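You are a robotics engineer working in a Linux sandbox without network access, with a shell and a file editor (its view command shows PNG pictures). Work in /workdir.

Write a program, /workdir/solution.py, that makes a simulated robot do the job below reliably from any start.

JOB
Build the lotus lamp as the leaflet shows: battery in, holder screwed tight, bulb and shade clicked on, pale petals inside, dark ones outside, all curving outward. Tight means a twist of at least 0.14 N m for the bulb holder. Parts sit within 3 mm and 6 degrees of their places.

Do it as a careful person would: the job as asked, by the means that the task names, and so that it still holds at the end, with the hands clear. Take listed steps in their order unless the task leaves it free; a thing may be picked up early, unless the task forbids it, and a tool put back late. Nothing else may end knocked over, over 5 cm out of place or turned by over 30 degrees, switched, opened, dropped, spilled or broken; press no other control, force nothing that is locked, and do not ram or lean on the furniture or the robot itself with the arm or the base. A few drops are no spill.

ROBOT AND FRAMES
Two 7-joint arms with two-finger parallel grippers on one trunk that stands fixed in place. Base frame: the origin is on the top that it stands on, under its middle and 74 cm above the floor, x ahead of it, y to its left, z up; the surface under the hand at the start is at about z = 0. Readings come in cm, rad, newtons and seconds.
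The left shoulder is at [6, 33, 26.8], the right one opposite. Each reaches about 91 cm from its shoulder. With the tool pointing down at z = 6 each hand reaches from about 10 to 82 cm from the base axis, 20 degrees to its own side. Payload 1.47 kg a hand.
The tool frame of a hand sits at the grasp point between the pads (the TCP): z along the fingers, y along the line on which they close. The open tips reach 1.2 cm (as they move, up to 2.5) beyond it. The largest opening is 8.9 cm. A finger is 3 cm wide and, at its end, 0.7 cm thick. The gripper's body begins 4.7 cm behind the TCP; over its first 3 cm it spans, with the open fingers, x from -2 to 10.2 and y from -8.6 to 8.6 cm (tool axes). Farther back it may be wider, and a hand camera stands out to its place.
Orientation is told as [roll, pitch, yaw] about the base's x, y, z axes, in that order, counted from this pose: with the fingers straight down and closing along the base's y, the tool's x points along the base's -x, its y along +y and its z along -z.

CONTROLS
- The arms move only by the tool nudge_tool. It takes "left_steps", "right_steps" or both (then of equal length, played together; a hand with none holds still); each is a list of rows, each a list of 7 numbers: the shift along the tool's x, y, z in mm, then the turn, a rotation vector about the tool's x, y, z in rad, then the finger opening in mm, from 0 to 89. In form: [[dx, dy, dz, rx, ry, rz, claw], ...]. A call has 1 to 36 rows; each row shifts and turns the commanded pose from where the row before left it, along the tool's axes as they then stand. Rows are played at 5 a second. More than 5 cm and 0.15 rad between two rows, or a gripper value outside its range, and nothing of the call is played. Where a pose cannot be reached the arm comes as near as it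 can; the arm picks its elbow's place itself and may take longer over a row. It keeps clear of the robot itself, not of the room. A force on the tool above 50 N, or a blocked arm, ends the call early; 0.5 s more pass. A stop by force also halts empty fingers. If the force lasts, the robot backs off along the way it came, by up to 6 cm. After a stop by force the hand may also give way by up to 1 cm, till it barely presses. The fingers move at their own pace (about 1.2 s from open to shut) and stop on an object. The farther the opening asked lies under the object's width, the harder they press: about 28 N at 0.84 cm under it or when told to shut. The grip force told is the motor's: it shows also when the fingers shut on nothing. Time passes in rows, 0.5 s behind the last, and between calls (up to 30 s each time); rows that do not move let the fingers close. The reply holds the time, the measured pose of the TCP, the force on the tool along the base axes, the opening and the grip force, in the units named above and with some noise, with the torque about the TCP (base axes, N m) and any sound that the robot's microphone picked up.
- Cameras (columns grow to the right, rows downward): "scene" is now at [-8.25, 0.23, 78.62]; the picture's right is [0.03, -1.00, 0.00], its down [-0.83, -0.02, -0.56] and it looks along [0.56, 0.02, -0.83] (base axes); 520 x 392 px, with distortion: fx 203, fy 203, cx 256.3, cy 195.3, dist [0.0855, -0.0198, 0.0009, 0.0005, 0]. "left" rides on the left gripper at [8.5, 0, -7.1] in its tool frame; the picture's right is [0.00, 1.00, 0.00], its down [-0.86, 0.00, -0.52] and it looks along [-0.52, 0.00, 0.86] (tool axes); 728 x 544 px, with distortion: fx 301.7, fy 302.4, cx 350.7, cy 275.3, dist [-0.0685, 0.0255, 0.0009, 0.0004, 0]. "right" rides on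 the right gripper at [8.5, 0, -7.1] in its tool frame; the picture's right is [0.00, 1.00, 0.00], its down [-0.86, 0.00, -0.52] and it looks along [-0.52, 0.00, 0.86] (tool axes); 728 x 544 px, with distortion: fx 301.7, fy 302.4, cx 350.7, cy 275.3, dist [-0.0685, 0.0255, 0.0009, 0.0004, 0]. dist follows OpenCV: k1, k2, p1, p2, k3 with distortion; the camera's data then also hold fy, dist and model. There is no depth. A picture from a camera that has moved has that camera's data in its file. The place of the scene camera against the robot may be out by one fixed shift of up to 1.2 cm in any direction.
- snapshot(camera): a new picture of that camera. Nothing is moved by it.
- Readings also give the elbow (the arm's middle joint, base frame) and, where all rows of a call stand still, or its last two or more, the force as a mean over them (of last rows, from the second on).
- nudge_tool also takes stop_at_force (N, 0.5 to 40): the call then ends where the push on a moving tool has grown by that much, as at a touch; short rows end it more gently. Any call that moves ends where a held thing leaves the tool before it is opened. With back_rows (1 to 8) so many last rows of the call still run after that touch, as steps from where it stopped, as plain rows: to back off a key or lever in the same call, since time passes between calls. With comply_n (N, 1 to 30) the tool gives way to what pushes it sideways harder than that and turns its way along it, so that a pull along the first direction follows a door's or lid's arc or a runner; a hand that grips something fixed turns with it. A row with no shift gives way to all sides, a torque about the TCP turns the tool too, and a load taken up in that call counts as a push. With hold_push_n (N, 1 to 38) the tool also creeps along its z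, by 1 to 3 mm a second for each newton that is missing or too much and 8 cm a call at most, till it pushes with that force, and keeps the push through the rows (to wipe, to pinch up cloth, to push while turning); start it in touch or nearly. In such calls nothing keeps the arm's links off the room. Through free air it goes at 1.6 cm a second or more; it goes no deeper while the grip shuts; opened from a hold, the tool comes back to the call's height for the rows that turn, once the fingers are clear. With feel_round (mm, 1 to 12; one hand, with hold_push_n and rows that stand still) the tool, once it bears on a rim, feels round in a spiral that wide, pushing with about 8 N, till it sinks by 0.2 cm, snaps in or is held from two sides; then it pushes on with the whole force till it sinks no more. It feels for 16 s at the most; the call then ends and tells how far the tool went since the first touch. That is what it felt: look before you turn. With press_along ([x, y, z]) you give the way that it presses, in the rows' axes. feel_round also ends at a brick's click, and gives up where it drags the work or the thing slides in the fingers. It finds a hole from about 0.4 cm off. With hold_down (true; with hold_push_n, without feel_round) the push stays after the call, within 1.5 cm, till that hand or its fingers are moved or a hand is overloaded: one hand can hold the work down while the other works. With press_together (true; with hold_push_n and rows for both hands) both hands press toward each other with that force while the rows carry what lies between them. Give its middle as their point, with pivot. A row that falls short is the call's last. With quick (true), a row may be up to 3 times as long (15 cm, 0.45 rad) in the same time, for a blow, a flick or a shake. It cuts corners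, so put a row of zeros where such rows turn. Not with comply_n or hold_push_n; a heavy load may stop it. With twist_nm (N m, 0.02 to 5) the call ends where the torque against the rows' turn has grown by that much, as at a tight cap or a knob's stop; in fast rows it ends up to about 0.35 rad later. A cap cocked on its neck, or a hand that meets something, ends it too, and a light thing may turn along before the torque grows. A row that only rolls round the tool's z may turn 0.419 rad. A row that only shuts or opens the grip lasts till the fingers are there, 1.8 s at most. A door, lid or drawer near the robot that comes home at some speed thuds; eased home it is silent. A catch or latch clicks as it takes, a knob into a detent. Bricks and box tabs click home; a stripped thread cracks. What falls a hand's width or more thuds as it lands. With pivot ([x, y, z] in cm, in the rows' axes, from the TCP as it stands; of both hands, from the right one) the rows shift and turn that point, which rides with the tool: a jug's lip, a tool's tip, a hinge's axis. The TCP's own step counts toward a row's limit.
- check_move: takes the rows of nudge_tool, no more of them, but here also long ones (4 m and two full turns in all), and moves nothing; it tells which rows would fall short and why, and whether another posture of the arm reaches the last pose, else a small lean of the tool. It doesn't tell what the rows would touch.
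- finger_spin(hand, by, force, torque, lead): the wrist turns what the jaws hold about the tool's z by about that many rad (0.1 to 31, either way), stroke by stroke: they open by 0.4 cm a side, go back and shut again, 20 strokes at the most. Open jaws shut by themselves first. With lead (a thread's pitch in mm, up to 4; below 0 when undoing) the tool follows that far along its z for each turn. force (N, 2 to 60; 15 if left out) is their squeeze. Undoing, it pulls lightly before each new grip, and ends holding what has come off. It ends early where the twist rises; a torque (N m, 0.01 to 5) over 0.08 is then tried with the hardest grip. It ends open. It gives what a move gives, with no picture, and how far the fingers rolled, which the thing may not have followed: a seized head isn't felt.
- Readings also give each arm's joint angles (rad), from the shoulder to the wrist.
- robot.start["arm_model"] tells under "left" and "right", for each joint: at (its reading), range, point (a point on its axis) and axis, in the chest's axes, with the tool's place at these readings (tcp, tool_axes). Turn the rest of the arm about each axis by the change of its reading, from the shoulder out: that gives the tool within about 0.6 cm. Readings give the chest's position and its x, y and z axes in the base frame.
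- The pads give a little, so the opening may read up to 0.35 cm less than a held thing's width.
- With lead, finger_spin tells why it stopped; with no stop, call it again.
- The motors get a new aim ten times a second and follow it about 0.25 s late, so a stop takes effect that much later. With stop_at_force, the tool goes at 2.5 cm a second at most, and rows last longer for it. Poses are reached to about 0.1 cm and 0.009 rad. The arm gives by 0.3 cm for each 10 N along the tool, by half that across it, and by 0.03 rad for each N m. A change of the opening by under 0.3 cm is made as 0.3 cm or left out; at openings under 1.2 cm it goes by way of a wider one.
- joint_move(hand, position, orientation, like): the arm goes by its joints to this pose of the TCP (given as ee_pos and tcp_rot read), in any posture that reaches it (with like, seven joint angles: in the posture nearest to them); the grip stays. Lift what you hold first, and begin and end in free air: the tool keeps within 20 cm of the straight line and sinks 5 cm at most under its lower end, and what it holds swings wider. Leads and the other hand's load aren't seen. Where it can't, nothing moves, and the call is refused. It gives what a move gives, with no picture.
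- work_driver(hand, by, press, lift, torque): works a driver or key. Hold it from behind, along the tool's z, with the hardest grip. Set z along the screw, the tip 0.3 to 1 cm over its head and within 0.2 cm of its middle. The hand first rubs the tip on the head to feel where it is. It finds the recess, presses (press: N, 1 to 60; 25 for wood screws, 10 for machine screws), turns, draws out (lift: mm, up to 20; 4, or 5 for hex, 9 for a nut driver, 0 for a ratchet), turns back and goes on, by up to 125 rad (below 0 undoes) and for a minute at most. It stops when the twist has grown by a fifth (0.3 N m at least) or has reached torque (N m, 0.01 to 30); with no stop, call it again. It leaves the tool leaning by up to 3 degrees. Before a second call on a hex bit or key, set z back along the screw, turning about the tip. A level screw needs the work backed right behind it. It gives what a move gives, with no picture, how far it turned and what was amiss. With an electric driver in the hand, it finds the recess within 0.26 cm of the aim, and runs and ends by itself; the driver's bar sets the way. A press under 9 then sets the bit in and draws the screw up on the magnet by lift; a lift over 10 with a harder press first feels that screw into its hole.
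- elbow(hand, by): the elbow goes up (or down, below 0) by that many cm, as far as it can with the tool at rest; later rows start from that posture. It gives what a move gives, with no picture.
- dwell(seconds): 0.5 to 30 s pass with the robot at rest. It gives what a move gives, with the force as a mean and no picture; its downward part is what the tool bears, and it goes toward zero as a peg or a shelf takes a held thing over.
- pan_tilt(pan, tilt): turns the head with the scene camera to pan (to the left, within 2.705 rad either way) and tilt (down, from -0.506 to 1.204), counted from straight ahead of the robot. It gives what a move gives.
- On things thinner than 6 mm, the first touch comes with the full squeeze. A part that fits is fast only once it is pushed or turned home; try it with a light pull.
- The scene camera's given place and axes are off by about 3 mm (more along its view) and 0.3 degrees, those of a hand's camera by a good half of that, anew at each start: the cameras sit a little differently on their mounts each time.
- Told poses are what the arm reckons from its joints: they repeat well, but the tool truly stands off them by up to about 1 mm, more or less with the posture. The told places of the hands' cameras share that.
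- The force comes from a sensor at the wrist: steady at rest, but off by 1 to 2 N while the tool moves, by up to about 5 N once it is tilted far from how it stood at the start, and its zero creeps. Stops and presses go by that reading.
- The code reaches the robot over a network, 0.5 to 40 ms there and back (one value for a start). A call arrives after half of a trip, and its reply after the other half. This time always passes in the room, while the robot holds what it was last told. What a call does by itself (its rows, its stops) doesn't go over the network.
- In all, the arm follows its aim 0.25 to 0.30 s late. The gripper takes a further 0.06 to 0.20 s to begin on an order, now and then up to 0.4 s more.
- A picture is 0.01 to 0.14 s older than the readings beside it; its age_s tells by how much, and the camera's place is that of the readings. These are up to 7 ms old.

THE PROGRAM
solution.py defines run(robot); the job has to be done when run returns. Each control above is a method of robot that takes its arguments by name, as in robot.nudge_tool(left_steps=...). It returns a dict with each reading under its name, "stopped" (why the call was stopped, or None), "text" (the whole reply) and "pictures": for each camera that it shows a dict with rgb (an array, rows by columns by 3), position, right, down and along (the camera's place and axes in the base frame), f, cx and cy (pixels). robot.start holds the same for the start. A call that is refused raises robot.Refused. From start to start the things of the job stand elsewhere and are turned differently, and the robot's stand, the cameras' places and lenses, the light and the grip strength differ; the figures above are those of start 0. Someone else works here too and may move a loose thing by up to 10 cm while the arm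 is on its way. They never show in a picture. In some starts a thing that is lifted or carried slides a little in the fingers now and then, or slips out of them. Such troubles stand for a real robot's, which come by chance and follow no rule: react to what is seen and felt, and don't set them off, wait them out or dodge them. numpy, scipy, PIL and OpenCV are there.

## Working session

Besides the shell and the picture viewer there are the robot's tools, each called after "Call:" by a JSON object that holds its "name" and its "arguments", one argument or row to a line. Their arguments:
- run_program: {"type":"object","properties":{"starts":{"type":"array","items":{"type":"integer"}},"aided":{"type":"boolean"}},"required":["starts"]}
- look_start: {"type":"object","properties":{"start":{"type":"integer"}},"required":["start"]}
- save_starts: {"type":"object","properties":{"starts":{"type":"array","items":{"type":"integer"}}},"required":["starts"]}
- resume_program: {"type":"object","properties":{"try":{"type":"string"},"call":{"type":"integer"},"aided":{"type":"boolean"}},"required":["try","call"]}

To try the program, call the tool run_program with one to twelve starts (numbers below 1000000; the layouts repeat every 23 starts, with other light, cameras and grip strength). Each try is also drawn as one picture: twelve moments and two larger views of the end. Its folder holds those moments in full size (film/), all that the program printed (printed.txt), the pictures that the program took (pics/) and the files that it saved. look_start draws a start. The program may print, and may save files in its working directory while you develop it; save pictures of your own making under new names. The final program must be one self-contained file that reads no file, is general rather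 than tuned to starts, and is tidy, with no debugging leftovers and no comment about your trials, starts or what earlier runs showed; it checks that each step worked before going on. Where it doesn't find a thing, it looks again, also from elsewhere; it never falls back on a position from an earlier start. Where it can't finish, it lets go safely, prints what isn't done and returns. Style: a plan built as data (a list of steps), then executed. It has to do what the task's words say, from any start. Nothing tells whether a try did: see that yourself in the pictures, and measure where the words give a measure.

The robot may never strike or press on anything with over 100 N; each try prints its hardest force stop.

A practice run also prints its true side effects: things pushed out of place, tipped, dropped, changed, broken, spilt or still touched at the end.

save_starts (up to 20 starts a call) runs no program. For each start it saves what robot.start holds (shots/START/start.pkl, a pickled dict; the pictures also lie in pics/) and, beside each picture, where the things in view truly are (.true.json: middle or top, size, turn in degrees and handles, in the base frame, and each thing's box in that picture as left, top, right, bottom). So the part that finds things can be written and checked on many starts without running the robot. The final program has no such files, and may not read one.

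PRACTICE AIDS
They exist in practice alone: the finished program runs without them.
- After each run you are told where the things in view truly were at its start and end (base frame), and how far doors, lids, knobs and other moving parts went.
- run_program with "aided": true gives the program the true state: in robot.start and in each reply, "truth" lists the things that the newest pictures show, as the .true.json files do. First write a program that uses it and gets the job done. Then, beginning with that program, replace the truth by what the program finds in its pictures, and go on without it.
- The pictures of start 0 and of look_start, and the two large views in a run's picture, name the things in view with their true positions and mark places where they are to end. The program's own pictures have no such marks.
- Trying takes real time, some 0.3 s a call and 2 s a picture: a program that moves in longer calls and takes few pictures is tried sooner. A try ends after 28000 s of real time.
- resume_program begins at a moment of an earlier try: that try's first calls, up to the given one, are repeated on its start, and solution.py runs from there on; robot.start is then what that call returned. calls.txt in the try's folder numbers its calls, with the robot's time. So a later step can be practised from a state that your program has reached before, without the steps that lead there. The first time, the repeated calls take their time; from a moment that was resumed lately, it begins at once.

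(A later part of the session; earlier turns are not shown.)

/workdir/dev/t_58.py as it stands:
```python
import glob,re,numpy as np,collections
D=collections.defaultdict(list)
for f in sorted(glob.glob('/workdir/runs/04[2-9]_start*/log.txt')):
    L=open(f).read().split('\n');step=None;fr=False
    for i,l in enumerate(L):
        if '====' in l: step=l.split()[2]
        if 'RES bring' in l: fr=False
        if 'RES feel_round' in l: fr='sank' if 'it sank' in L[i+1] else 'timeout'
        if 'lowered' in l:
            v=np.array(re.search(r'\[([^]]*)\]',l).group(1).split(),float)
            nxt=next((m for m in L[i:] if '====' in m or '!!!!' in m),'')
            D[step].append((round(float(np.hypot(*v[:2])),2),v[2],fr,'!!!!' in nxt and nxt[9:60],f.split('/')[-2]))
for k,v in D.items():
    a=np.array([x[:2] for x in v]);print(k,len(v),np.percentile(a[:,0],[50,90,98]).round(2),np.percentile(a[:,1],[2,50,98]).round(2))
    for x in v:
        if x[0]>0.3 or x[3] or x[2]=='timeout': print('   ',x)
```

View /workdir/runs/047_start699/film.png

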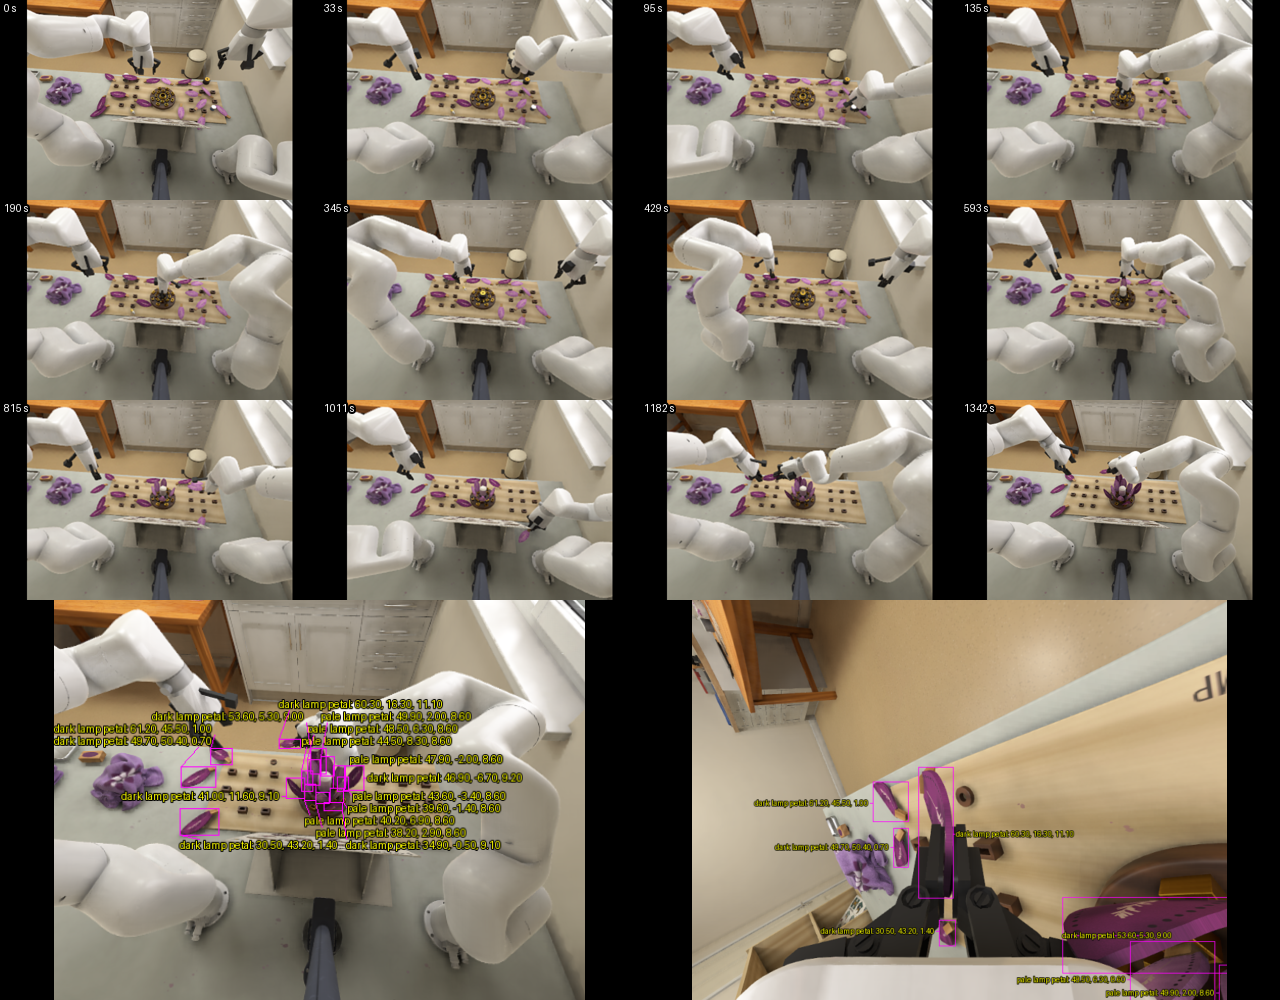

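```bash
cd /workdir && awk '/==== dark petal in socket 2/,0' runs/047_start699/log.txt | grep -v -E "best_of|snap |make_out" | cut -c1-230 | head -70
```

```text
RES ==== dark petal in socket 2 t1266.5 n857 cpu99
#858 t1268.6 joint R [39.99, -38.09, 28.01] [-0.002, 0.005, -2.685] F[0.7, -0.7, 0.6] w8.88 g0.2 T0.0 q[ 0.48 -0.54 -0.51  2.32 -0.26  1.31 -0.36]  
RES pick left dark petal [37.21 44.46  1.41] w1.6/3.0 at[ 0.   -2.37  0.96] tilt0.33 m1.22 endFalse
#859 t1273.8 joint L [44.13, 48.24, 13.53] [-0.326, -0.002, -0.056] F[0.5, -0.4, 0.3] w8.88 g0.1 T0.0 q[ 0.46  0.11 -0.99  2.24  0.41  1.07  2.31]  
RES   pick s0.79 fill0.87 d[-0.24  0.04 -0.18] r[ 1. -0. -1.] err[-0.13  0.1  -0.07] dtilt-0 dyaw-0
RES   pick s0.71 fill0.87 d[ 0.06 -0.05 -0.17] r[5. 0. 0.] err[-0.1  -0.06 -0.56] dtilt42 dyaw180
#861 t1275.4 nudge L [44.14, 48.26, 13.53] [-0.326, -0.002, -0.056] F[0.6, -0.8, 0.6] w2.97 g0.0 T-0.01 q[ 0.45  0.11 -0.99  2.24  0.41  1.07  2.31]  
#862 t1276.8 nudge L [43.79, 46.1, 7.19] [-0.316, 0.007, -0.056] F[0.6, -0.4, 0.3] w2.97 g0.0 T-0.01 q[ 0.43  0.24 -0.9   2.33  0.59  0.93  2.2 ]  
RES   pick s0.78 fill0.86 d[-0.01 -0.    0.04] r[-0. -0. -1.] err[-0.14  0.1  -0.03] dtilt-0 dyaw-0
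RES   pick s0.64 fill0.85 d[-0.05  0.01 -0.  ] r[15. -2. -5.] err[-0.22  0.   -0.36] dtilt52 dyaw-180
#864 t1277.6 nudge L [43.73, 45.68, 6.5] [-0.295, 0.007, -0.056] F[1.2, -0.6, 0.5] w2.97 g0.0 T-0.03 q[ 0.45  0.25 -0.89  2.35  0.59  0.89  2.21]  
#865 t1280.6 nudge L [43.68, 44.69, 3.12] [-0.295, 0.003, -0.056] F[0.4, -0.5, 0.3] w2.97 g0.0 T0.0 q[ 0.41  0.34 -0.82  2.37  0.72  0.83  2.12] {'stop_at_force': 4} 
RES   feel short0.00 F[ 0.4 -0.5  0.3]
#866 t1282.3 nudge L [43.69, 44.69, 3.11] [-0.295, 0.003, -0.056] F[0.3, -0.5, 0.3] w1.6 g13.7 T0.01 q[ 0.41  0.34 -0.82  2.37  0.72  0.83  2.12]  
RES   squeeze True w1.6/1.60 g13.7
#867 t1283.6 nudge L [43.65, 44.64, 5.12] [-0.295, 0.003, -0.056] F[0.5, -0.6, 0.2] w1.6 g13.1 T-0.01 q[ 0.45  0.27 -0.86  2.37  0.64  0.85  2.18] {'stop_at_force': 7} 
#868 t1284.8 nudge L [44.06, 48.27, 14.53] [-0.324, 0.003, -0.054] F[0.7, -0.4, 0.6] w1.6 g13.3 T-0.02 q[ 0.45  0.08 -0.97  2.23  0.38  1.09  2.34]  
RES put_down {'across': True}
#869 t1289.2 joint L [56.39, -6.38, 16.2] [-0.327, -0.003, 2.04] F[0.2, -0.7, -1.1] w1.6 g13.1 T0.05 q[ 1.09  0.59 -0.44  1.53 -0.09  0.95 -0.32]  
#870 t1290.1 nudge L [56.5, -6.3, 8.26] [-0.324, 0.002, 2.044] F[2.8, -0.5, 1.7] w1.6 g13.4 T0.08 q[ 1.09  0.7  -0.43  1.6  -0.05  0.78 -0.3 ]  
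#871 t1291.3 nudge L [56.55, -6.23, 7.67] [-0.319, 0.002, 2.046] F[2.2, 0.4, -0.2] w1.6 g13.5 T0.0 q[ 1.08  0.71 -0.42  1.6  -0.04  0.77 -0.3 ] {'stop_at_force': 3} stopped in row 3 (left hand): the force on the tool changed by as
RES   feel short3.52 F[ 2.2  0.4 -0.2]
dark petal in socket 2: something is in the way of laying the dark petal down
RES !!!! Changed something is in the way of laying the dark petal down 
#872 t1293.3 nudge L [54.08, -7.53, 15.3] [-0.328, -0.004, 2.044] F[0.3, -0.8, -1.0] w1.6 g12.8 T0.06 q[ 1.14  0.58 -0.44  1.58 -0.1   0.93 -0.26]  
#873 t1295.3 joint L [40.01, 38.12, 27.95] [-0.004, 0.0, 2.803] F[0.3, -0.8, -0.3] w1.6 g13.4 T0.01 q[ 0.5  -0.54 -0.52  2.32 -0.27  1.31 -0.23]  
#874 t1297.9 joint R [52.91, -23.66, 21.06] [0.229, 0.445, -1.492] F[0.3, 0.5, 0.3] w8.88 g0.0 T0.01 q[ 0.51 -0.09 -0.46  2.29  0.58  0.79 -1.93]  
#876 t1299.7 nudge R [57.5, -21.99, 20.9] [-0.058, 0.454, -2.377] F[0.3, 0.0, 0.7] w8.88 g0.2 T0.02 q[ 0.51  0.02 -0.39  2.2   0.54  0.66 -1.04]  
#878 t1301.1 nudge R [57.47, -10.13, 21.81] [0.121, 0.293, -2.316] F[0.3, -0.4, 0.9] w8.88 g0.1 T0.02 q[ 0.67  0.12 -0.26  2.04  0.06  0.67 -0.43]  
#880 t1302.9 nudge R [52.9, -11.79, 22.33] [0.211, 0.225, -1.503] F[0.5, 0.2, 0.5] w8.88 g0.0 T0.01 q[ 0.61 -0.02 -0.23  2.17  0.21  0.73 -1.37]  
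RES stock [ 59.95 -12.06] [0, 0, 0, 0, 0, 3] cpu101 mem249
RES hand_over
#882 t1305.8 joint R [40.03, -38.04, 28.0] [0.0, 0.002, -1.881] F[0.4, -0.1, 0.6] w8.88 g0.1 T0.01 q[ 0.48 -0.53 -0.51  2.32 -0.26  1.31 -1.16]  
#883 t1308.4 joint L [44.03, 29.06, 20.78] [0.003, 0.326, 1.578] F[0.9, -0.5, 0.3] w1.6 g13.7 T-0.02 q[ 0.48 -0.3  -0.52  2.4   0.21  1.02 -1.69]  
#885 t1311.8 joint R [44.11, 10.88, 26.95] [-1.012, -0.012, -3.142] F[-0.7, 2.0, -0.6] w8.88 g0.2 T-0.09 q[ 0.73  0.06 -0.07  2.13  1.38  0.76 -0.33]  
#886 t1313.6 nudge R [44.13, 10.87, 26.92] [-1.012, -0.014, -3.142] F[-0.6, 2.1, -0.7] w2.16 g0.1 T-0.08 q[ 0.73  0.06 -0.07  2.13  1.38  0.76 -0.33]  
#888 t1314.5 nudge R [44.08, 13.1, 25.41] [-1.024, 0.01, -3.131] F[-0.4, 1.7, -0.6] w2.16 g0.2 T-0.06 q[ 0.74  0.13 -0.04  2.09  1.45  0.72 -0.4 ]  
#889 t1317.2 nudge R [44.01, 16.73, 23.21] [-1.024, 0.012, -3.129] F[-0.3, 1.8, -0.5] w2.16 g0.0 T-0.05 q[ 0.78  0.23 -0.    2.01  1.52  0.67 -0.44] {'stop_at_force': 4} 
RES   feel short0.00 F[-0.3  1.8 -0.5]
#890 t1318.6 nudge R [44.02, 16.73, 23.22] [-1.026, 0.009, -3.131] F[-0.3, 2.0, -0.4] w0.53 g27.0 T-0.12 q[ 0.77  0.23 -0.    2.01  1.52  0.67 -0.44]  
RES   squeeze True w0.53/0.55 g27.0
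#891 t1319.8 nudge L [44.02, 29.04, 20.8] [0.0, 0.326, 1.569] F[0.6, -0.5, 0.0] w3.11 g0.0 T-0.01 q[ 0.48 -0.3  -0.52  2.4   0.21  1.02 -1.7 ]  
#892 t1320.5 nudge L [44.0, 29.99, 23.63] [-0.002, 0.326, 1.569] F[0.7, -0.6, 0.2] w3.11 g0.1 T-0.01 q[ 0.47 -0.34 -0.52  2.34  0.18  1.11 -1.68]  
#893 t1322.0 nudge L [44.03, 31.62, 28.37] [-0.003, 0.326, 1.567] F[0.6, -0.3, 0.2] w8.85 g0.1 T-0.01 q[ 0.45 -0.37 -0.52  2.23  0.15  1.25 -1.66]  
RES bring n895
dark petal in socket 2: the right hand finds no way to the lamp
RES !!!! Awkward the right hand finds no way to the lamp 
RES put_down {}
#896 t1326.8 nudge R [57.82, 11.78, 20.54] [-0.799, 0.0, 2.609] F[0.3, 1.1, 0.6] w0.53 g26.5 T-0.04 q[ 0.81  0.41 -0.09  1.83  1.13  0.28  0.26]  
#897 t1327.9 nudge R [58.42, 11.92, 15.71] [-0.797, 0.04, 2.616] F[5.4, 3.7, 42.0] w0.53 g26.1 T0.09 q[ 0.76  0.51 -0.01  1.8   1.31  0.2   0.03]  
dark petal in socket 2: the right hand fell short: None
RES !!!! Trouble the right hand fell short: None 
#898 t1330.0 nudge R [54.87, 6.84, 18.07] [-0.799, 0.0, 2.611] F[0.4, 1.1, 0.6] w0.53 g26.5 T-0.04 q[ 0.68  0.3   0.03  2.02  1.37  0.23 -0.03]  
RES put_down {}
#899 t1331.7 nudge R [57.72, 11.84, 20.45] [-0.798, 0.0, 2.62] F[0.2, 1.0, 0.3] w0.53 g27.2 T-0.05 q[ 0.75  0.41 -0.03  1.84  1.1   0.27  0.26]  
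#900 t1332.8 nudge R [57.75, 12.07, 13.72] [-0.794, 0.009, 2.613] F[-3.2, 2.2, 15.0] w0.53 g26.6 T-0.27 q[ 0.71  0.54  0.06  1.8   1.37  0.18 -0.03]  
dark petal in socket 2: the right hand fell short: None
RES !!!! Trouble the right hand fell short: None 
#901 t1334.8 nudge R [54.86, 6.85, 18.12] [-0.799, 0.0, 2.62] F[0.6, 1.0, 0.1] w0.53 g26.3 T-0.01 q[ 0.66  0.3   0.05  2.02  1.36  0.24 -0.03]  
RES put_down {}
#902 t1336.4 nudge R [57.66, 11.81, 20.45] [-0.805, 0.0, 2.621] F[0.1, 1.1, 0.2] w0.53 g26.3 T-0.07 q[ 0.73  0.41 -0.    1.84  1.12  0.26  0.24]  
#903 t1337.5 nudge R [57.88, 12.15, 14.45] [-0.794, 0.021, 2.62] F[-0.6, 3.1, 26.0] w0.53 g26.6 T-0.14 q[0.66 0.53 0.11 1.8  1.3  0.16 0.02]  
dark petal in socket 2: the right hand fell short: None
RES !!!! Trouble the right hand fell short: None 
#904 t1339.5 nudge R [54.88, 6.84, 18.06] [-0.806, 0.002, 2.62] F[0.2, 1.0, 0.4] w0.53 g26.1 T-0.05 q[ 0.59  0.3   0.13  2.02  1.36  0.22 -0.05]  
RES put_down {}
#905 t1341.2 nudge R [57.73, 11.89, 20.49] [-0.799, -0.002, 2.616] F[0.3, 0.9, 0.4] w0.53 g26.6 T-0.03 q[0.69 0.41 0.05 1.84 1.06 0.24 0.29]  
#906 t1342.3 nudge R [57.84, 12.22, 14.46] [-0.787, 0.021, 2.621] F[0.7, 4.5, 25.6] w0.53 g26.6 T-0.07 q[0.65 0.53 0.12 1.8  1.26 0.16 0.05]  
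dark petal in socket 2: the right hand fell short: None
RES !!!! Trouble the right hand fell short: None 
```

```bash
cd /workdir && for s in 700 711 712 692 693 695 696 705 709 710; do echo "== $s"; grep -E "!!!!|RES drag |RES pick" runs/047_start$s/log.txt | grep -B1 -E "!!!!|drag" | grep -v "^--" | cut -c5-120; done; python dev/t_58.py | grep -v -E "04[2-6]_"; grep -h -o -E "F\[[^]]*\]" runs/047_start*/log.txt | wc -l
```

```text
== 700
pick right pale petal [ 62.2 -37.9   1.1] w1.6/3.0 at[-0.    1.09 -0.05] tilt0.12 m2.26 endFalse
drag pale petal [ 27.37 -25.32   0.76] n577
pick left dark petal [37.47 46.51  1.19] w1.6/3.0 at[-0.   -1.92  0.92] tilt0.05 m2.10 endFalse
!!!! Changed the dark petal is not where it was 
== 711
pick right holder [ 37.48 -36.87   2.99] w4.8/6.2 at[ 0.   -0.    3.89] tilt0.01 m2.12 endTrue
!!!! Changed the holder seems to have moved 
pick left shade [49.11 19.75  3.15] w4.5/5.9 at[-1.13 -0.04  5.04] tilt0.30 m1.32 endFalse
!!!! Changed the shade seems to have moved 
pick left shade [49.09 19.74  3.19] w4.5/5.9 at[-1.21  0.    5.06] tilt0.30 m1.32 endFalse
!!!! Trouble the shade in the right hand is not to be made out 
pick right pale petal [ 43.17 -20.97   2.03] w4.4/5.8 at[-0.29  2.2   4.23] tilt0.00 m0.39 endFalse
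!!!! Changed the pale petal was missed 
pick right dark petal [44.64 14.12  2.39] w2.0/3.4 at[ 0.65 -1.76  0.78] tilt0.00 m1.63 endFalse
!!!! Trouble the dark petal has slipped out of the right hand 
pick right dark petal [44.54 14.08  2.37] w2.0/3.4 at[ 0.58 -1.62  0.64] tilt0.00 m1.82 endFalse
!!!! Trouble the dark petal has slipped out of the right hand 
pick left dark petal [56.41  9.13  2.13] w1.9/3.3 at[-0.43 -1.61  1.09] tilt0.00 m1.70 endFalse
!!!! Trouble the right hand finds no way to the dark petal 
== 712
pick right holder [ 59.33 -31.26   3.05] w4.8/6.2 at[-0.   -0.    3.89] tilt0.01 m2.12 endTrue
!!!! Changed the holder seems to have moved 
pick right pale petal [ 42.35 -21.99   1.5 ] w4.4/5.8 at[0.   2.63 3.9 ] tilt0.03 m0.41 endFalse
!!!! Changed the pale petal was missed 
drag pale petal [ 42.38 -21.97   1.42] n577
pick right dark petal [ 60.02 -16.1    1.6 ] w1.6/3.0 at[ 0.   -2.14  0.7 ] tilt0.03 m1.81 endFalse
!!!! Trouble the dark petal has slipped out of the right hand 
pick left dark petal [50.57 42.08  2.1 ] w1.7/2.5 at[-0.12 -1.64  0.37] tilt0.26 m1.54 endFalse
!!!! Trouble the dark petal has slipped out of the left hand 
== 692
pick right holder [ 51.13 -18.73   3.03] w4.8/6.2 at[0.   0.   3.89] tilt0.01 m2.12 endTrue
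!!!! Changed the holder seems to have moved 
pick right pale petal [ 36.64 -37.37   1.46] w4.4/5.8 at[-0.    3.23  5.77] tilt0.03 m1.75 endFalse
!!!! Changed the pale petal seems to have moved 
pick right pale petal [ 60.21 -43.31   1.18] w1.7/3.1 at[-0.17  1.65  0.29] tilt0.31 m1.99 endFalse
!!!! Changed the pale petal seems to have moved 
pick right pale petal [ 49.31 -35.95   1.77] w4.2/5.6 at[-0.56  2.25  4.04] tilt0.00 m0.62 endFalse
!!!! Trouble the right arm was stopped on its way: stopped (right hand): the held thing left the tool; the commanded
pick right pale petal [ 48.1  -33.07   2.11] w4.4/5.8 at[0.   2.64 6.19] tilt0.00 m1.98 endFalse
drag pale petal [ 28.3  -28.4    1.03] n598
drag pale petal [ 28.66 -28.22   1.12] n614
pick left dark petal [55.55 42.26  1.06] w1.6/3.0 at[ 0.   -1.92  0.89] tilt0.02 m2.10 endFalse
!!!! Changed the dark petal is not where it was 
== 693
pick right dark petal [ 60.03 -12.06   1.6 ] w1.6/3.0 at[ 0.   -2.14  0.71] tilt0.02 m1.80 endFalse
!!!! Trouble the dark petal has slipped out of the right hand 
pick left dark petal [32.37 41.31  1.56] w1.6/3.0 at[-0.   -2.14  0.69] tilt0.02 m1.81 endFalse
drag dark petal [38.85 22.53  2.42] n912
== 695
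pick right bulb [58.23 -8.09  1.93] w1.6/3.0 at[-1.68 -0.03  0.15] tilt0.00 m2.02 endFalse
!!!! Misfit the bulb does not go in 
pick left dark petal [49.39 18.81  3.14] w5.3/6.7 at[0.   0.52 5.27] tilt0.05 m1.16 endFalse
!!!! Changed the dark petal seems to have moved 
== 696
pick right shade [ 57.91 -13.91   3.14] w4.5/5.9 at[-1.08 -0.02  1.9 ] tilt0.00 m2.02 endFalse
!!!! Changed the shade is not where it was 
pick right pale petal [ 41.03 -33.75   2.17] w1.7/3.1 at[0.13 0.97 0.12] tilt0.00 m2.13 endFalse
!!!! Changed the pale petal was missed 
pick right pale petal [ 48.05 -37.67   1.19] w4.4/5.8 at[-0.    3.21  4.94] tilt0.01 m1.31 endFalse
!!!! Misfit the pale petal does not go in 
pick left dark petal [37.18 25.08  2.56] w4.9/5.7 at[-0.41  0.73  5.01] tilt0.00 m0.35 endFalse
!!!! Trouble the dark petal has slipped out of the left hand 
drag dark petal [37.05 25.73  2.34] n1011
== 705
pick left dark petal [25.55 26.91  1.19] w1.7/3.1 at[-0.14 -1.72  0.84] tilt0.00 m2.01 endFalse
!!!! Changed the dark petal is not where it was 
pick left dark petal [57.72 44.38  1.41] w1.6/3.0 at[-0.   -1.83  0.52] tilt0.29 m2.07 endFalse
drag dark petal [18.92 27.1   0.73] n946
!!!! Missing no dark petal can be grasped 
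== 709
pick right pale petal [ 47.68 -34.7    2.34] w4.4/5.8 at[0.   2.68 5.21] tilt0.18 m1.87 endFalse
!!!! Changed the pale petal seems to have moved 
== 710
pick right pale petal [ 44.83 -34.99   1.67] w1.6/3.0 at[-0.    1.35 -0.02] tilt0.04 m1.14 endFalse
!!!! Misfit the pale petal does not go in 
pick right pale petal [ 32.1 -36.5   2. ] w1.6/3.0 at[-0.    1.82  0.54] tilt0.30 m2.10 endFalse
!!!! Misfit the pale petal does not go in 
pick left dark petal [48.05 44.4   0.81] w1.6/3.0 at[ 0.   -2.14  0.75] tilt0.01 m1.81 endFalse
!!!! Misfit the dark petal does not go in 
pick left dark petal [61.7  16.04  1.86] w5.8/7.2 at[-0.39  0.74  6.32] tilt0.00 m1.27 endFalse
drag dark petal [47.26 25.61  2.53] n926
drag dark petal [47.26 25.61  2.53] n927
!!!! Missing no dark petal can be grasped 
drag dark petal [46.89 24.67  2.54] n965
battery 40 [0.05 0.11 0.19] [0.38 0.66 0.92]
holder 67 [0.04 0.06 0.08] [0.78 0.98 1.12]
bulb 39 [0.08 0.17 0.5 ] [-0.17  0.08  0.35]
    (0.46, np.float64(-0.16), 'sank', False, '047_start705')
shade 36 [0.07 0.11 0.12] [-0.04  0.06  0.15]
pale 279 [0.05 0.09 0.15] [-0.08  0.02  0.29]
dark 259 [0.05 0.11 0.24] [-0.12  0.04  0.26]
    (0.34, np.float64(0.35), 'sank', False, '047_start712')
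10553
```

```bash
cd /workdir && awk '/==== bulb/,/==== shade/' runs/047_start695/log.txt | grep -v -E "best_of|snap " | sed 's/q\[[^]]*\]//g; s/{.hold_push.*}//' | cut -c1-170 | sed -n 22,75p; echo; grep -B22 -A2 "RES feel_round" runs/047_start705/log.txt | grep -v -E "best_of|snap " | sed 's/q\[[^]]*\]//g; s/{.hold_push.*}//' | cut -c1-170 | head -30
```

```text
RES   feel short0.00 F[0.7 0.5 1.1]
#152 t290.9 nudge L [35.39, 49.29, 3.25] [-0.021, -0.597, 1.267] F[0.8, -0.1, -0.3] w2.81 g0.1 T0.11   
#153 t292.4 nudge L [34.2, 46.04, 14.18] [-0.021, -0.595, 1.265] F[0.9, 0.0, -0.4] w2.81 g0.0 T0.1   
#154 t294.4 joint L [35.1, 38.64, 23.13] [0.192, 0.11, 0.85] F[-0.2, 0.1, -0.2] w2.81 g0.1 T0.02   
#155 t295.9 nudge L [35.1, 38.64, 23.11] [0.192, 0.112, 0.852] F[-0.2, 0.4, -0.3] w8.84 g0.0 T0.03   
#157 t297.8 nudge L [39.72, 40.19, 23.58] [0.133, 0.042, 1.616] F[-0.1, 0.2, -0.1] w8.84 g0.0 T0.02   
#159 t300.0 nudge L [39.61, 52.3, 21.95] [0.149, 0.26, 1.618] F[0.0, -0.1, -0.1] w8.84 g0.1 T0.0   
#161 t301.8 nudge L [35.16, 50.64, 21.84] [0.049, 0.274, 0.803] F[0.1, 0.1, -0.2] w8.84 g0.1 T0.01   
RES stock [33.99 44.97] [0, 0, 1, 1, 8, 8] cpu44 mem244
#163 t306.6 nudge L [40.01, 38.06, 27.98] [-0.003, 0.003, 0.398] F[0.1, -0.1, -0.2] w8.84 g0.1 T0.01   
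RES pick right bulb [58.23 -8.09  1.93] w1.6/3.0 at[-1.68 -0.03  0.15] tilt0.00 m2.02 endFalse
#164 t309.2 joint R [56.07, -7.34, 14.47] [0.0, 0.0, 2.757] F[-0.1, -0.5, -0.5] w6.84 g0.0 T0.0   
#165 t311.2 nudge R [56.17, -7.21, 14.49] [0.0, 0.0, 2.757] F[0.0, -0.7, -0.3] w8.87 g0.2 T0.0   
RES   pick s0.88 fill0.86 d[-0.03 -0.01 -0.19] r[-0. -2.  0.] 
RES   pick s0.30 fill0.28 d[ 0.41 -0.16 -0.42] r[ 0. 27. -1.] 
#167 t313.0 nudge R [56.12, -7.22, 14.46] [0.0, 0.0, 2.757] F[-0.1, -0.3, -0.3] w2.99 g0.1 T0.0   
#168 t314.4 nudge R [55.85, -7.26, 7.69] [0.0, 0.037, 2.766] F[0.0, -0.6, -0.4] w2.99 g0.0 T0.0   
RES   pick s0.86 fill0.90 d[-0.02  0.02 -0.03] r[-0. -0.  0.] 
RES   pick s0.35 fill0.25 d[ 0.51 -0.2   0.17] r[ 1. 34.  0.] 
#170 t315.2 nudge R [55.91, -7.17, 7.03] [-0.002, 0.037, 2.766] F[-0.3, -0.5, -0.3] w2.99 g0.0 T0.0   
#171 t318.4 nudge R [55.99, -7.23, 3.48] [-0.002, 0.037, 2.766] F[0.0, -0.7, -0.4] w2.99 g0.0 T0.01  {'stop_at_force': 4} 
RES   feel short0.00 F[ 0.  -0.7 -0.4]
#172 t320.5 nudge R [55.99, -7.22, 3.48] [-0.002, 0.037, 2.766] F[-0.1, -0.5, -0.2] w1.57 g17.4 T0.01   
RES   squeeze True w1.57/1.59 g17.4
#173 t321.9 nudge R [55.99, -7.22, 5.44] [-0.002, 0.037, 2.766] F[-0.4, -0.5, -0.6] w1.57 g16.8 T0.0  {'stop_at_force': 7} 
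#174 t323.2 nudge R [56.15, -7.25, 15.49] [0.003, 0.0, 2.758] F[-0.4, -0.4, -0.5] w1.57 g16.6 T0.01   
RES hand_over
#175 t327.1 joint R [44.04, -22.3, 22.52] [0.0, 0.489, -1.574] F[0.5, -0.5, -1.1] w1.57 g16.5 T0.04   
RES   hand_over.make_out 1v s0.76 foot[0.05 0.03 0.23] r[-0. -0. -1.] 
#177 t331.1 joint L [43.97, -11.67, 26.79] [0.962, -0.417, -2.847] F[0.7, -0.8, -0.6] w8.84 g0.1 T-0.13   
#178 t332.6 nudge L [43.93, -11.7, 26.81] [0.962, -0.417, -2.847] F[0.7, -0.7, -0.7] w3.65 g0.0 T-0.11   
RES   measure.make_out 1v s0.75 foot[-0.08 -0.04  0.07] r[ 0. -1.  1.] 
RES   measure.make_out 1v s0.78 foot[ 0.14 -0.08  0.08] r[0. 3. 2.] 
RES   measure.make_out 2v s0.71 foot[ 0.05 -0.06 -0.02] r[0. 1. 2.] 
RES   measure.make_out 2v s0.71 foot[ 0.13 -0.02 -0.09] r[0. 2. 0.] 
RES   measure.make_out 2v s0.70 foot[-0.08  0.02 -0.09] r[-0. -1. -0.] 
#180 t333.6 nudge L [44.08, -13.99, 25.54] [0.944, -0.426, -2.869] F[0.4, -0.8, -0.9] w3.65 g0.1 T-0.09   
#181 t336.6 nudge L [44.07, -17.63, 23.2] [0.944, -0.426, -2.869] F[0.5, -0.5, -0.8] w3.65 g0.0 T-0.09  {'stop_at_force': 4} 
RES   feel short0.00 F[ 0.5 -0.5 -0.8]
#182 t337.8 nudge L [44.06, -17.61, 23.24] [0.942, -0.426, -2.867] F[0.6, -0.4, -1.0] w1.91 g18.0 T-0.09   
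RES   squeeze True w1.91/2.00 g18.0
#183 t338.9 nudge R [43.95, -22.28, 22.47] [0.0, 0.489, -1.574] F[0.6, -0.4, -1.1] w3.07 g0.0 T0.04   
#184 t339.7 nudge R [44.0, -23.77, 25.24] [0.003, 0.488, -1.574] F[0.0, -0.9, -0.4] w3.07 g0.2 T-0.01   
#185 t341.2 nudge R [43.97, -26.03, 29.59] [0.0, 0.489, -1.571] F[0.6, -0.5, -0.9] w8.87 g0.1 T0.04   
RES   measure.make_out 1v s0.69 foot[-0.02  0.05 -0.02] r[-2. -0. -0.] 
RES   measure.make_out 1v s0.44 foot[-0.1   0.01 -0.  ] r[-1. -0. -0.] 
RES   measure.make_out 2v s0.49 foot[-0.06  0.02 -0.04] r[-1. -0. -0.] 
RES   measure.make_out 2v s0.49 foot[-0.05 -0.03 -0.03] r[ 1. -0.  0.] 
RES   measure.make_out 2v s0.49 foot[ 0.04  0.02 -0.04] r[-0.  0. -0.] 
#188 t343.4 nudge R [39.93, -37.97, 28.01] [0.0, 0.004, -1.082] F[0.1, -0.2, -0.6] w8.87 g0.1 T0.0   
RES show ()
#189 t347.0 joint L [43.98, 8.89, 24.43] [-0.024, 0.005, 1.842] F[0.1, 0.1, 0.0] w1.91 g18.1 T0.01   
#191 t349.9 joint R [43.92, -3.86, 22.09] [-0.022, 1.471, -1.595] F[1.1, 2.1, -2.6] w8.87 g0.0 T0.15   
RES   measure.make_out 1v s0.68 foot[-0.07 -0.    0.03] r[-0. -0.  0.] 

RES   measure.make_out 2v s0.41 foot[-0.37  0.06 -0.05] r[-2. -3.  0.] 
RES bring n229
#230 t402.8 joint L [39.98, 38.05, 28.02] [0.002, 0.002, 1.199] F[0.1, -0.1, -0.4] w8.84 g0.1 T0.01   
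#231 t404.9 nudge R [43.87, 1.76, 14.34] [-0.018, 0.0, 1.852] F[0.2, 0.2, -0.1] w1.88 g17.9 T-0.01   
RES   look_ahead.steady 1v s0.36 foot[-0.01 -0.   -0.01] r[ 0. -0.  0.] 
RES   look_ahead.steady 1v s0.42 foot[-0.17  0.06  0.02] r[-1. -2.  0.] 
RES base moved [-0.01  0.05  0.  ] [ 0. -0. -0.] 
#233 t406.7 nudge R [43.92, 1.78, 13.45] [-0.016, 0.001, 1.852] F[0.4, 0.2, -0.1] w1.88 g18.0 T-0.01   
RES   look_ahead.steady 1v s0.36 foot[-0. -0.  0.] r[ 0. -0.  0.] 
RES   look_ahead.steady 1v s0.43 foot[-0.16  0.06 -0.  ] r[-1. -2.  0.] 
RES base moved [-0.01  0.01  0.  ] [ 0. -0.  0.] 
#235 t407.6 nudge R [43.9, 1.87, 13.22] [-0.018, 0.001, 1.852] F[0.1, 0.2, -0.1] w1.88 g17.5 T-0.01   
#236 t408.3 nudge R [43.9, 1.79, 12.8] [-0.018, 0.001, 1.852] F[0.5, 0.4, -0.1] w1.88 g18.3 T-0.01   
#237 t410.0 nudge R [43.92, 1.88, 12.27] [-0.018, 0.0, 1.852] F[0.3, 0.5, 0.3] w1.88 g17.0 T-0.01  {'stop_at_force': 4} stopped in row 6 (right hand): the force on the to
RES   feel short1.09 F[0.3 0.5 0.3]
#238 t411.1 nudge R [43.92, 1.91, 12.25] [-0.016, 0.0, 1.852] F[0.0, 0.3, 0.4] w1.88 g18.0 T-0.01  {'stop_at_force': 4} stopped in row 3 (right hand): the force on the to
RES   feel short1.07 F[0.  0.3 0.4]
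#239 t412.0 nudge R [43.93, 1.88, 12.26] [-0.019, -0.002, 1.852] F[0.3, 2.2, 2.1] w1.88 g18.1 T-0.01   
#240 t412.9 nudge R [43.95, 1.9, 12.25] [-0.017, 0.0, 1.85] F[-1.3, 0.2, 6.0] w1.88 g17.5 T-0.02   
RES   bear [0.02 0.06 1.07] F[-1.3  0.2  6. ]
RES feel_round
#241 t421.2 nudge R [44.15, 2.17, 11.37] [-0.028, -0.009, 1.854] F[-0.1, 0.4, 3.1] w1.88 g17.6 T-0.01   the right tool went since the first touch: [0.19, 0.28, -0.86] | s
RES   lowered [-0.3   0.35 -0.16] F[-0.1  0.4  3.1] w1.88
--
RES   measure.make_out 2v s0.79 foot[-0.02  0.07  0.02] r[-1.  0. -1.] err[ 3.07 11.13 11.93] dtilt45 dyaw161
RES   measure.make_out 2v s0.79 foot[0.04 0.   0.01] r[-0.  0.  0.] err[ 3.07 11.13 11.93] dtilt45 dyaw161
RES bring n708
#709 t1049.9 joint R [31.54, -3.1, 29.14] [-0.206, -0.01, 1.934] F[0.4, -0.2, -0.1] w0.52 g26.5 T0.01   
RES   look_ahead.steady 1v s0.72 foot[0.03 0.01 0.01] r[0. 0. 0.] err[ -7.1  -13.25  14.73] dtilt-2 dyaw90
RES   look_ahead.steady 1v s0.72 foot[0.04 0.02 0.02] r[-0.  0.  0.] err[ -7.1  -13.25  14.72] dtilt-2 dyaw89
```

```bash
cd /workdir && for s in 710 696; do grep -B18 "RES !!!! Misfit" runs/047_start$s/log.txt | grep -E "look_ahead|base moved|feel short|bear|first touch|Misfit" | sed 's/q\[[^]]*\]//g; s/{.hold_push.*}//' | cut -c1-200; done; grep -c feel_round runs/047*/log.txt
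```

```text
RES   look_ahead.steady 1v s0.62 foot[-0.01 -0.03 -0.01] r[ 0.  0. -0.] err[-0.02  0.13  0.53] dtilt-1 dyaw-0
RES   look_ahead.steady 1v s0.64 foot[-0.04 -0.06 -0.01] r[ 1. -0. -1.] err[-0.02  0.15  0.53] dtilt-0 dyaw1
RES base moved [ 0.04 -0.07  0.  ] [-0.  0.  0.] 
RES   feel short2.56 F[-0.4 -0.7 -0.1]
RES   feel short2.56 F[-0.8 -0.4  0. ]
RES   bear [0.11 0.12 2.49] F[-1.5  1.5  5.8]
#454 t703.5 nudge L [49.15, 2.28, 14.26] [-0.131, -0.005, -0.78] F[-0.5, -1.5, 0.7] w0.44 g26.2 T-0.03   the left tool went since the first touch: [-0.1, 0.15, -1.62] | stopped in row 3 (left hand): i
RES !!!! Misfit the pale petal does not go in 
RES   look_ahead.steady 1v s0.66 foot[ 0.03 -0.02  0.01] r[-0.  0. -0.] err[-0.22 -0.16  0.57] dtilt-1 dyaw1
RES   look_ahead.steady 1v s0.68 foot[ 0.04 -0.03  0.02] r[-0.  0. -0.] err[-0.21 -0.17  0.56] dtilt-1 dyaw1
RES base moved [ 0.03 -0.03  0.  ] [-0. -0.  0.] 
RES   feel short2.66 F[-0.7 -0.8  0.7]
RES   feel short2.66 F[-0.8 -0.8  1. ]
RES   bear [-0.03 -0.01  2.63] F[-2.5 -0.2  6.2]
#515 t796.3 nudge L [38.69, 1.99, 14.13] [-0.143, -0.012, 0.775] F[-0.6, -0.2, 1.4] w0.44 g26.2 T0.01   the left tool went since the first touch: [-0.28, 0.03, -1.7] | stopped in row 3 (left hand): it
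RES !!!! Misfit the pale petal does not go in 
RES   look_ahead.steady 1v s0.46 foot[0.05 0.02 0.02] r[-0.  0.  0.] err[ -5.33 -12.25   3.06] dtilt-2 dyaw-90
RES   look_ahead.steady 1v s0.63 foot[-0.13 -0.18  0.03] r[ 1. -3. -1.] err[ -5.25 -12.11   3.06] dtilt0 dyaw-89
RES base moved [-0.01 -0.01  0.  ] [-0.  0. -0.] 
RES   feel short2.72 F[0.6 0.  0.6]
RES   feel short2.75 F[0.9 0.2 0.9]
RES   bear [ 0.07 -0.06  2.73] F[ 0.1 -0.6  4.1]
#778 t1165.5 nudge R [48.0, -13.48, 16.77] [-0.195, -0.009, -2.681] F[0.6, -4.4, 10.5] w0.48 g26.4 T0.11   the right tool went since the first touch: [-0.3, 0.28, -0.01]
RES !!!! Misfit the dark petal does not go in 
RES   look_ahead.steady 1v s0.54 foot[0.05 0.02 0.01] r[ 0.  0. -0.] err[-0.14  0.09  0.07] dtilt-0 dyaw1
RES   look_ahead.steady 1v s0.54 foot[0.07 0.03 0.02] r[ 0.  0. -0.] err[-0.16  0.1   0.06] dtilt-0 dyaw1
RES base moved [0.01 0.06 0.  ] [-0.  0.  0.] 
RES   feel short2.04 F[-0.7 -0.4 -0.2]
RES   feel short2.05 F[-0.4 -0.4  0.2]
RES   bear [ 0.01 -0.    2.03] F[-2.6  1.2  5.7]
#560 t902.5 nudge L [39.06, 7.42, 13.48] [-0.162, -0.01, 0.766] F[1.4, -2.2, 7.2] w0.49 g26.3 T0.12   the left tool went since the first touch: [-0.08, 0.45, -0.16]
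RES !!!! Misfit the pale petal does not go in 
runs/047_start692/log.txt:4
runs/047_start693/log.txt:8
runs/047_start695/log.txt:8
runs/047_start696/log.txt:8
runs/047_start699/log.txt:2
runs/047_start700/log.txt:6
runs/047_start705/log.txt:6
runs/047_start707/log.txt:2
runs/047_start709/log.txt:4
runs/047_start710/log.txt:18
runs/047_start711/log.txt:2
runs/047_start712/log.txt:4
```

```bash
cd /workdir && for s in 705 695; do awk '/==== bulb/,/==== shade/' runs/047_start$s/log.txt | awk '/RES show/,/RES bring/' | grep -v -E "best_of" | sed 's/q\[[^]]*\]//g; s/{.hold_push.*}//' | cut -c1-120; done; awk '/==== bulb/,/==== shade/' runs/047_start695/log.txt | grep -E "first touch|bear|feel short" | sed 's/q\[[^]]*\]//g; s/{.hold_push.*}//' | cut -c1-200 | tail -8
```

```text
RES show ()
#226 t396.6 joint R [43.98, -10.02, 24.31] [0.004, -0.004, 1.846] F[0.4, -0.1, -0.2] w1.88 g16.9 T-0.01   
#227 snap right cpu53
#228 t399.4 joint L [44.06, 2.83, 22.05] [0.021, 1.473, 1.588] F[0.2, 0.3, -0.5] w8.84 g0.0 T0.0   
#229 snap left cpu53
RES   measure.make_out 1v s0.42 foot[-0.31  0.04 -0.08] r[-1. -3.  0.] 
RES   measure.make_out 1v s0.45 foot[0.18 0.   0.1 ] r[0. 3. 0.] 
RES   measure.make_out 2v s0.41 foot[-0.22  0.05  0.04] r[-1. -0.  0.] 
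RES   measure.make_out 2v s0.40 foot[-0.08  0.02  0.11] r[-0.  0. -0.] 
RES   measure.make_out 2v s0.41 foot[-0.37  0.06 -0.05] r[-2. -3.  0.] 
RES bring n229
RES show ()
#189 t347.0 joint L [43.98, 8.89, 24.43] [-0.024, 0.005, 1.842] F[0.1, 0.1, 0.0] w1.91 g18.1 T0.01   
#190 snap left cpu46
#191 t349.9 joint R [43.92, -3.86, 22.09] [-0.022, 1.471, -1.595] F[1.1, 2.1, -2.6] w8.87 g0.0 T0.15   
#192 snap right cpu47
RES   measure.make_out 1v s0.68 foot[-0.07 -0.    0.03] r[-0. -0.  0.] 
RES   measure.make_out 1v s0.65 foot[-0.24  0.03  0.09] r[-1. -3. -0.] 
RES   measure.make_out 2v s0.64 foot[-0.09  0.01  0.06] r[-0. -0. -0.] 
RES   measure.make_out 2v s0.64 foot[-0.03  0.01  0.04] r[-0.  0. -0.] 
RES   measure.make_out 2v s0.64 foot[ 0.14 -0.02 -0.02] r[ 0.  3. -0.] 
RES bring n192
RES show ()
#210 t387.3 joint R [39.93, -38.01, 28.0] [-0.002, 0.001, -1.885] F[0.1, -0.5, -0.6] w8.87 g0.1 T0.0   
#211 t389.5 joint L [43.97, 9.0, 24.54] [-0.031, 0.005, 1.846] F[0.1, 0.1, -0.3] w1.88 g17.1 T0.02   
#212 snap left cpu47
#213 t392.5 joint R [43.95, -3.58, 22.19] [0.04, 1.473, -1.527] F[1.3, 2.4, -2.4] w8.87 g0.0 T0.19   
#214 snap right cpu47
RES   measure.make_out 1v s0.58 foot[-0.77 -0.03 -0.38] r[ 1. -5. -0.] 
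RES   measure.make_out 1v s0.58 foot[-0.14  0.19 -0.71] r[-6. -0. -0.] 
RES   measure.make_out 2v s0.69 foot[-0.52  0.05 -0.78] r[-2. -7.  0.] 
RES   measure.make_out 2v s0.67 foot[ 0.25  0.11 -0.42] r[-3. -2. -0.] 
RES   measure.make_out 2v s0.67 foot[-0.34 -0.11 -0.14] r[ 3. -7.  1.] 
RES show ()
#215 t395.6 joint R [40.02, -37.98, 28.0] [0.0, 0.002, -1.086] F[0.2, -0.4, -0.6] w8.87 g0.1 T0.01   
#216 t397.1 nudge L [43.96, 8.76, 23.69] [-0.07, 0.122, 1.843] F[0.2, -0.1, 0.3] w1.88 g17.6 T0.0   
#217 snap left cpu47
#218 t400.1 joint R [43.96, -3.78, 22.0] [0.004, 1.47, -1.562] F[1.4, 2.3, -2.3] w8.87 g0.0 T0.21   
#219 snap right cpu47
RES   measure.make_out 1v s0.73 foot[ 0.07  0.03 -0.07] r[-0. -1.  0.] 
RES   measure.make_out 1v s0.61 foot[-0.04  0.07 -0.1 ] r[-1. -3. -0.] 
RES   measure.make_out 2v s0.66 foot[ 0.1   0.03 -0.12] r[-0. -1.  0.] 
RES   measure.make_out 2v s0.66 foot[ 0.05  0.   -0.08] r[-0. -1.  0.] 
RES   measure.make_out 2v s0.66 foot[ 0.15 -0.04 -0.06] r[1. 1. 0.] 
RES bring n219
RES   bear [ 0.   -0.06  1.03] F[-1.8  1.7  6.1]
#204 t379.2 nudge L [44.12, -3.35, 10.81] [-0.037, 0.006, 1.812] F[-2.9, 5.2, 6.5] w1.88 g17.4 T0.02   the left tool went since the first touch: [0.14, -0.1, -0.92]
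RES   feel short0.93 F[-0.1  0.1  0.2]
RES   feel short0.92 F[-0.1  0.   0.1]
RES   bear [-0.02  0.07  0.89] F[-3.   1.6  4.9]
#231 t415.6 nudge L [43.84, -2.98, 10.83] [-0.077, 0.157, 1.8] F[-0.2, -0.1, 1.0] w1.88 g17.3 T0.0   the left tool went since the first touch: [-0.1, 0.05, -0.5] | stopped in row 3 (left hand): it san
RES   feel short0.88 F[0.3 0.1 0.8]
RES   bear [ 0.07 -0.05  0.76] F[-0.1 -0.5 15.9]
```

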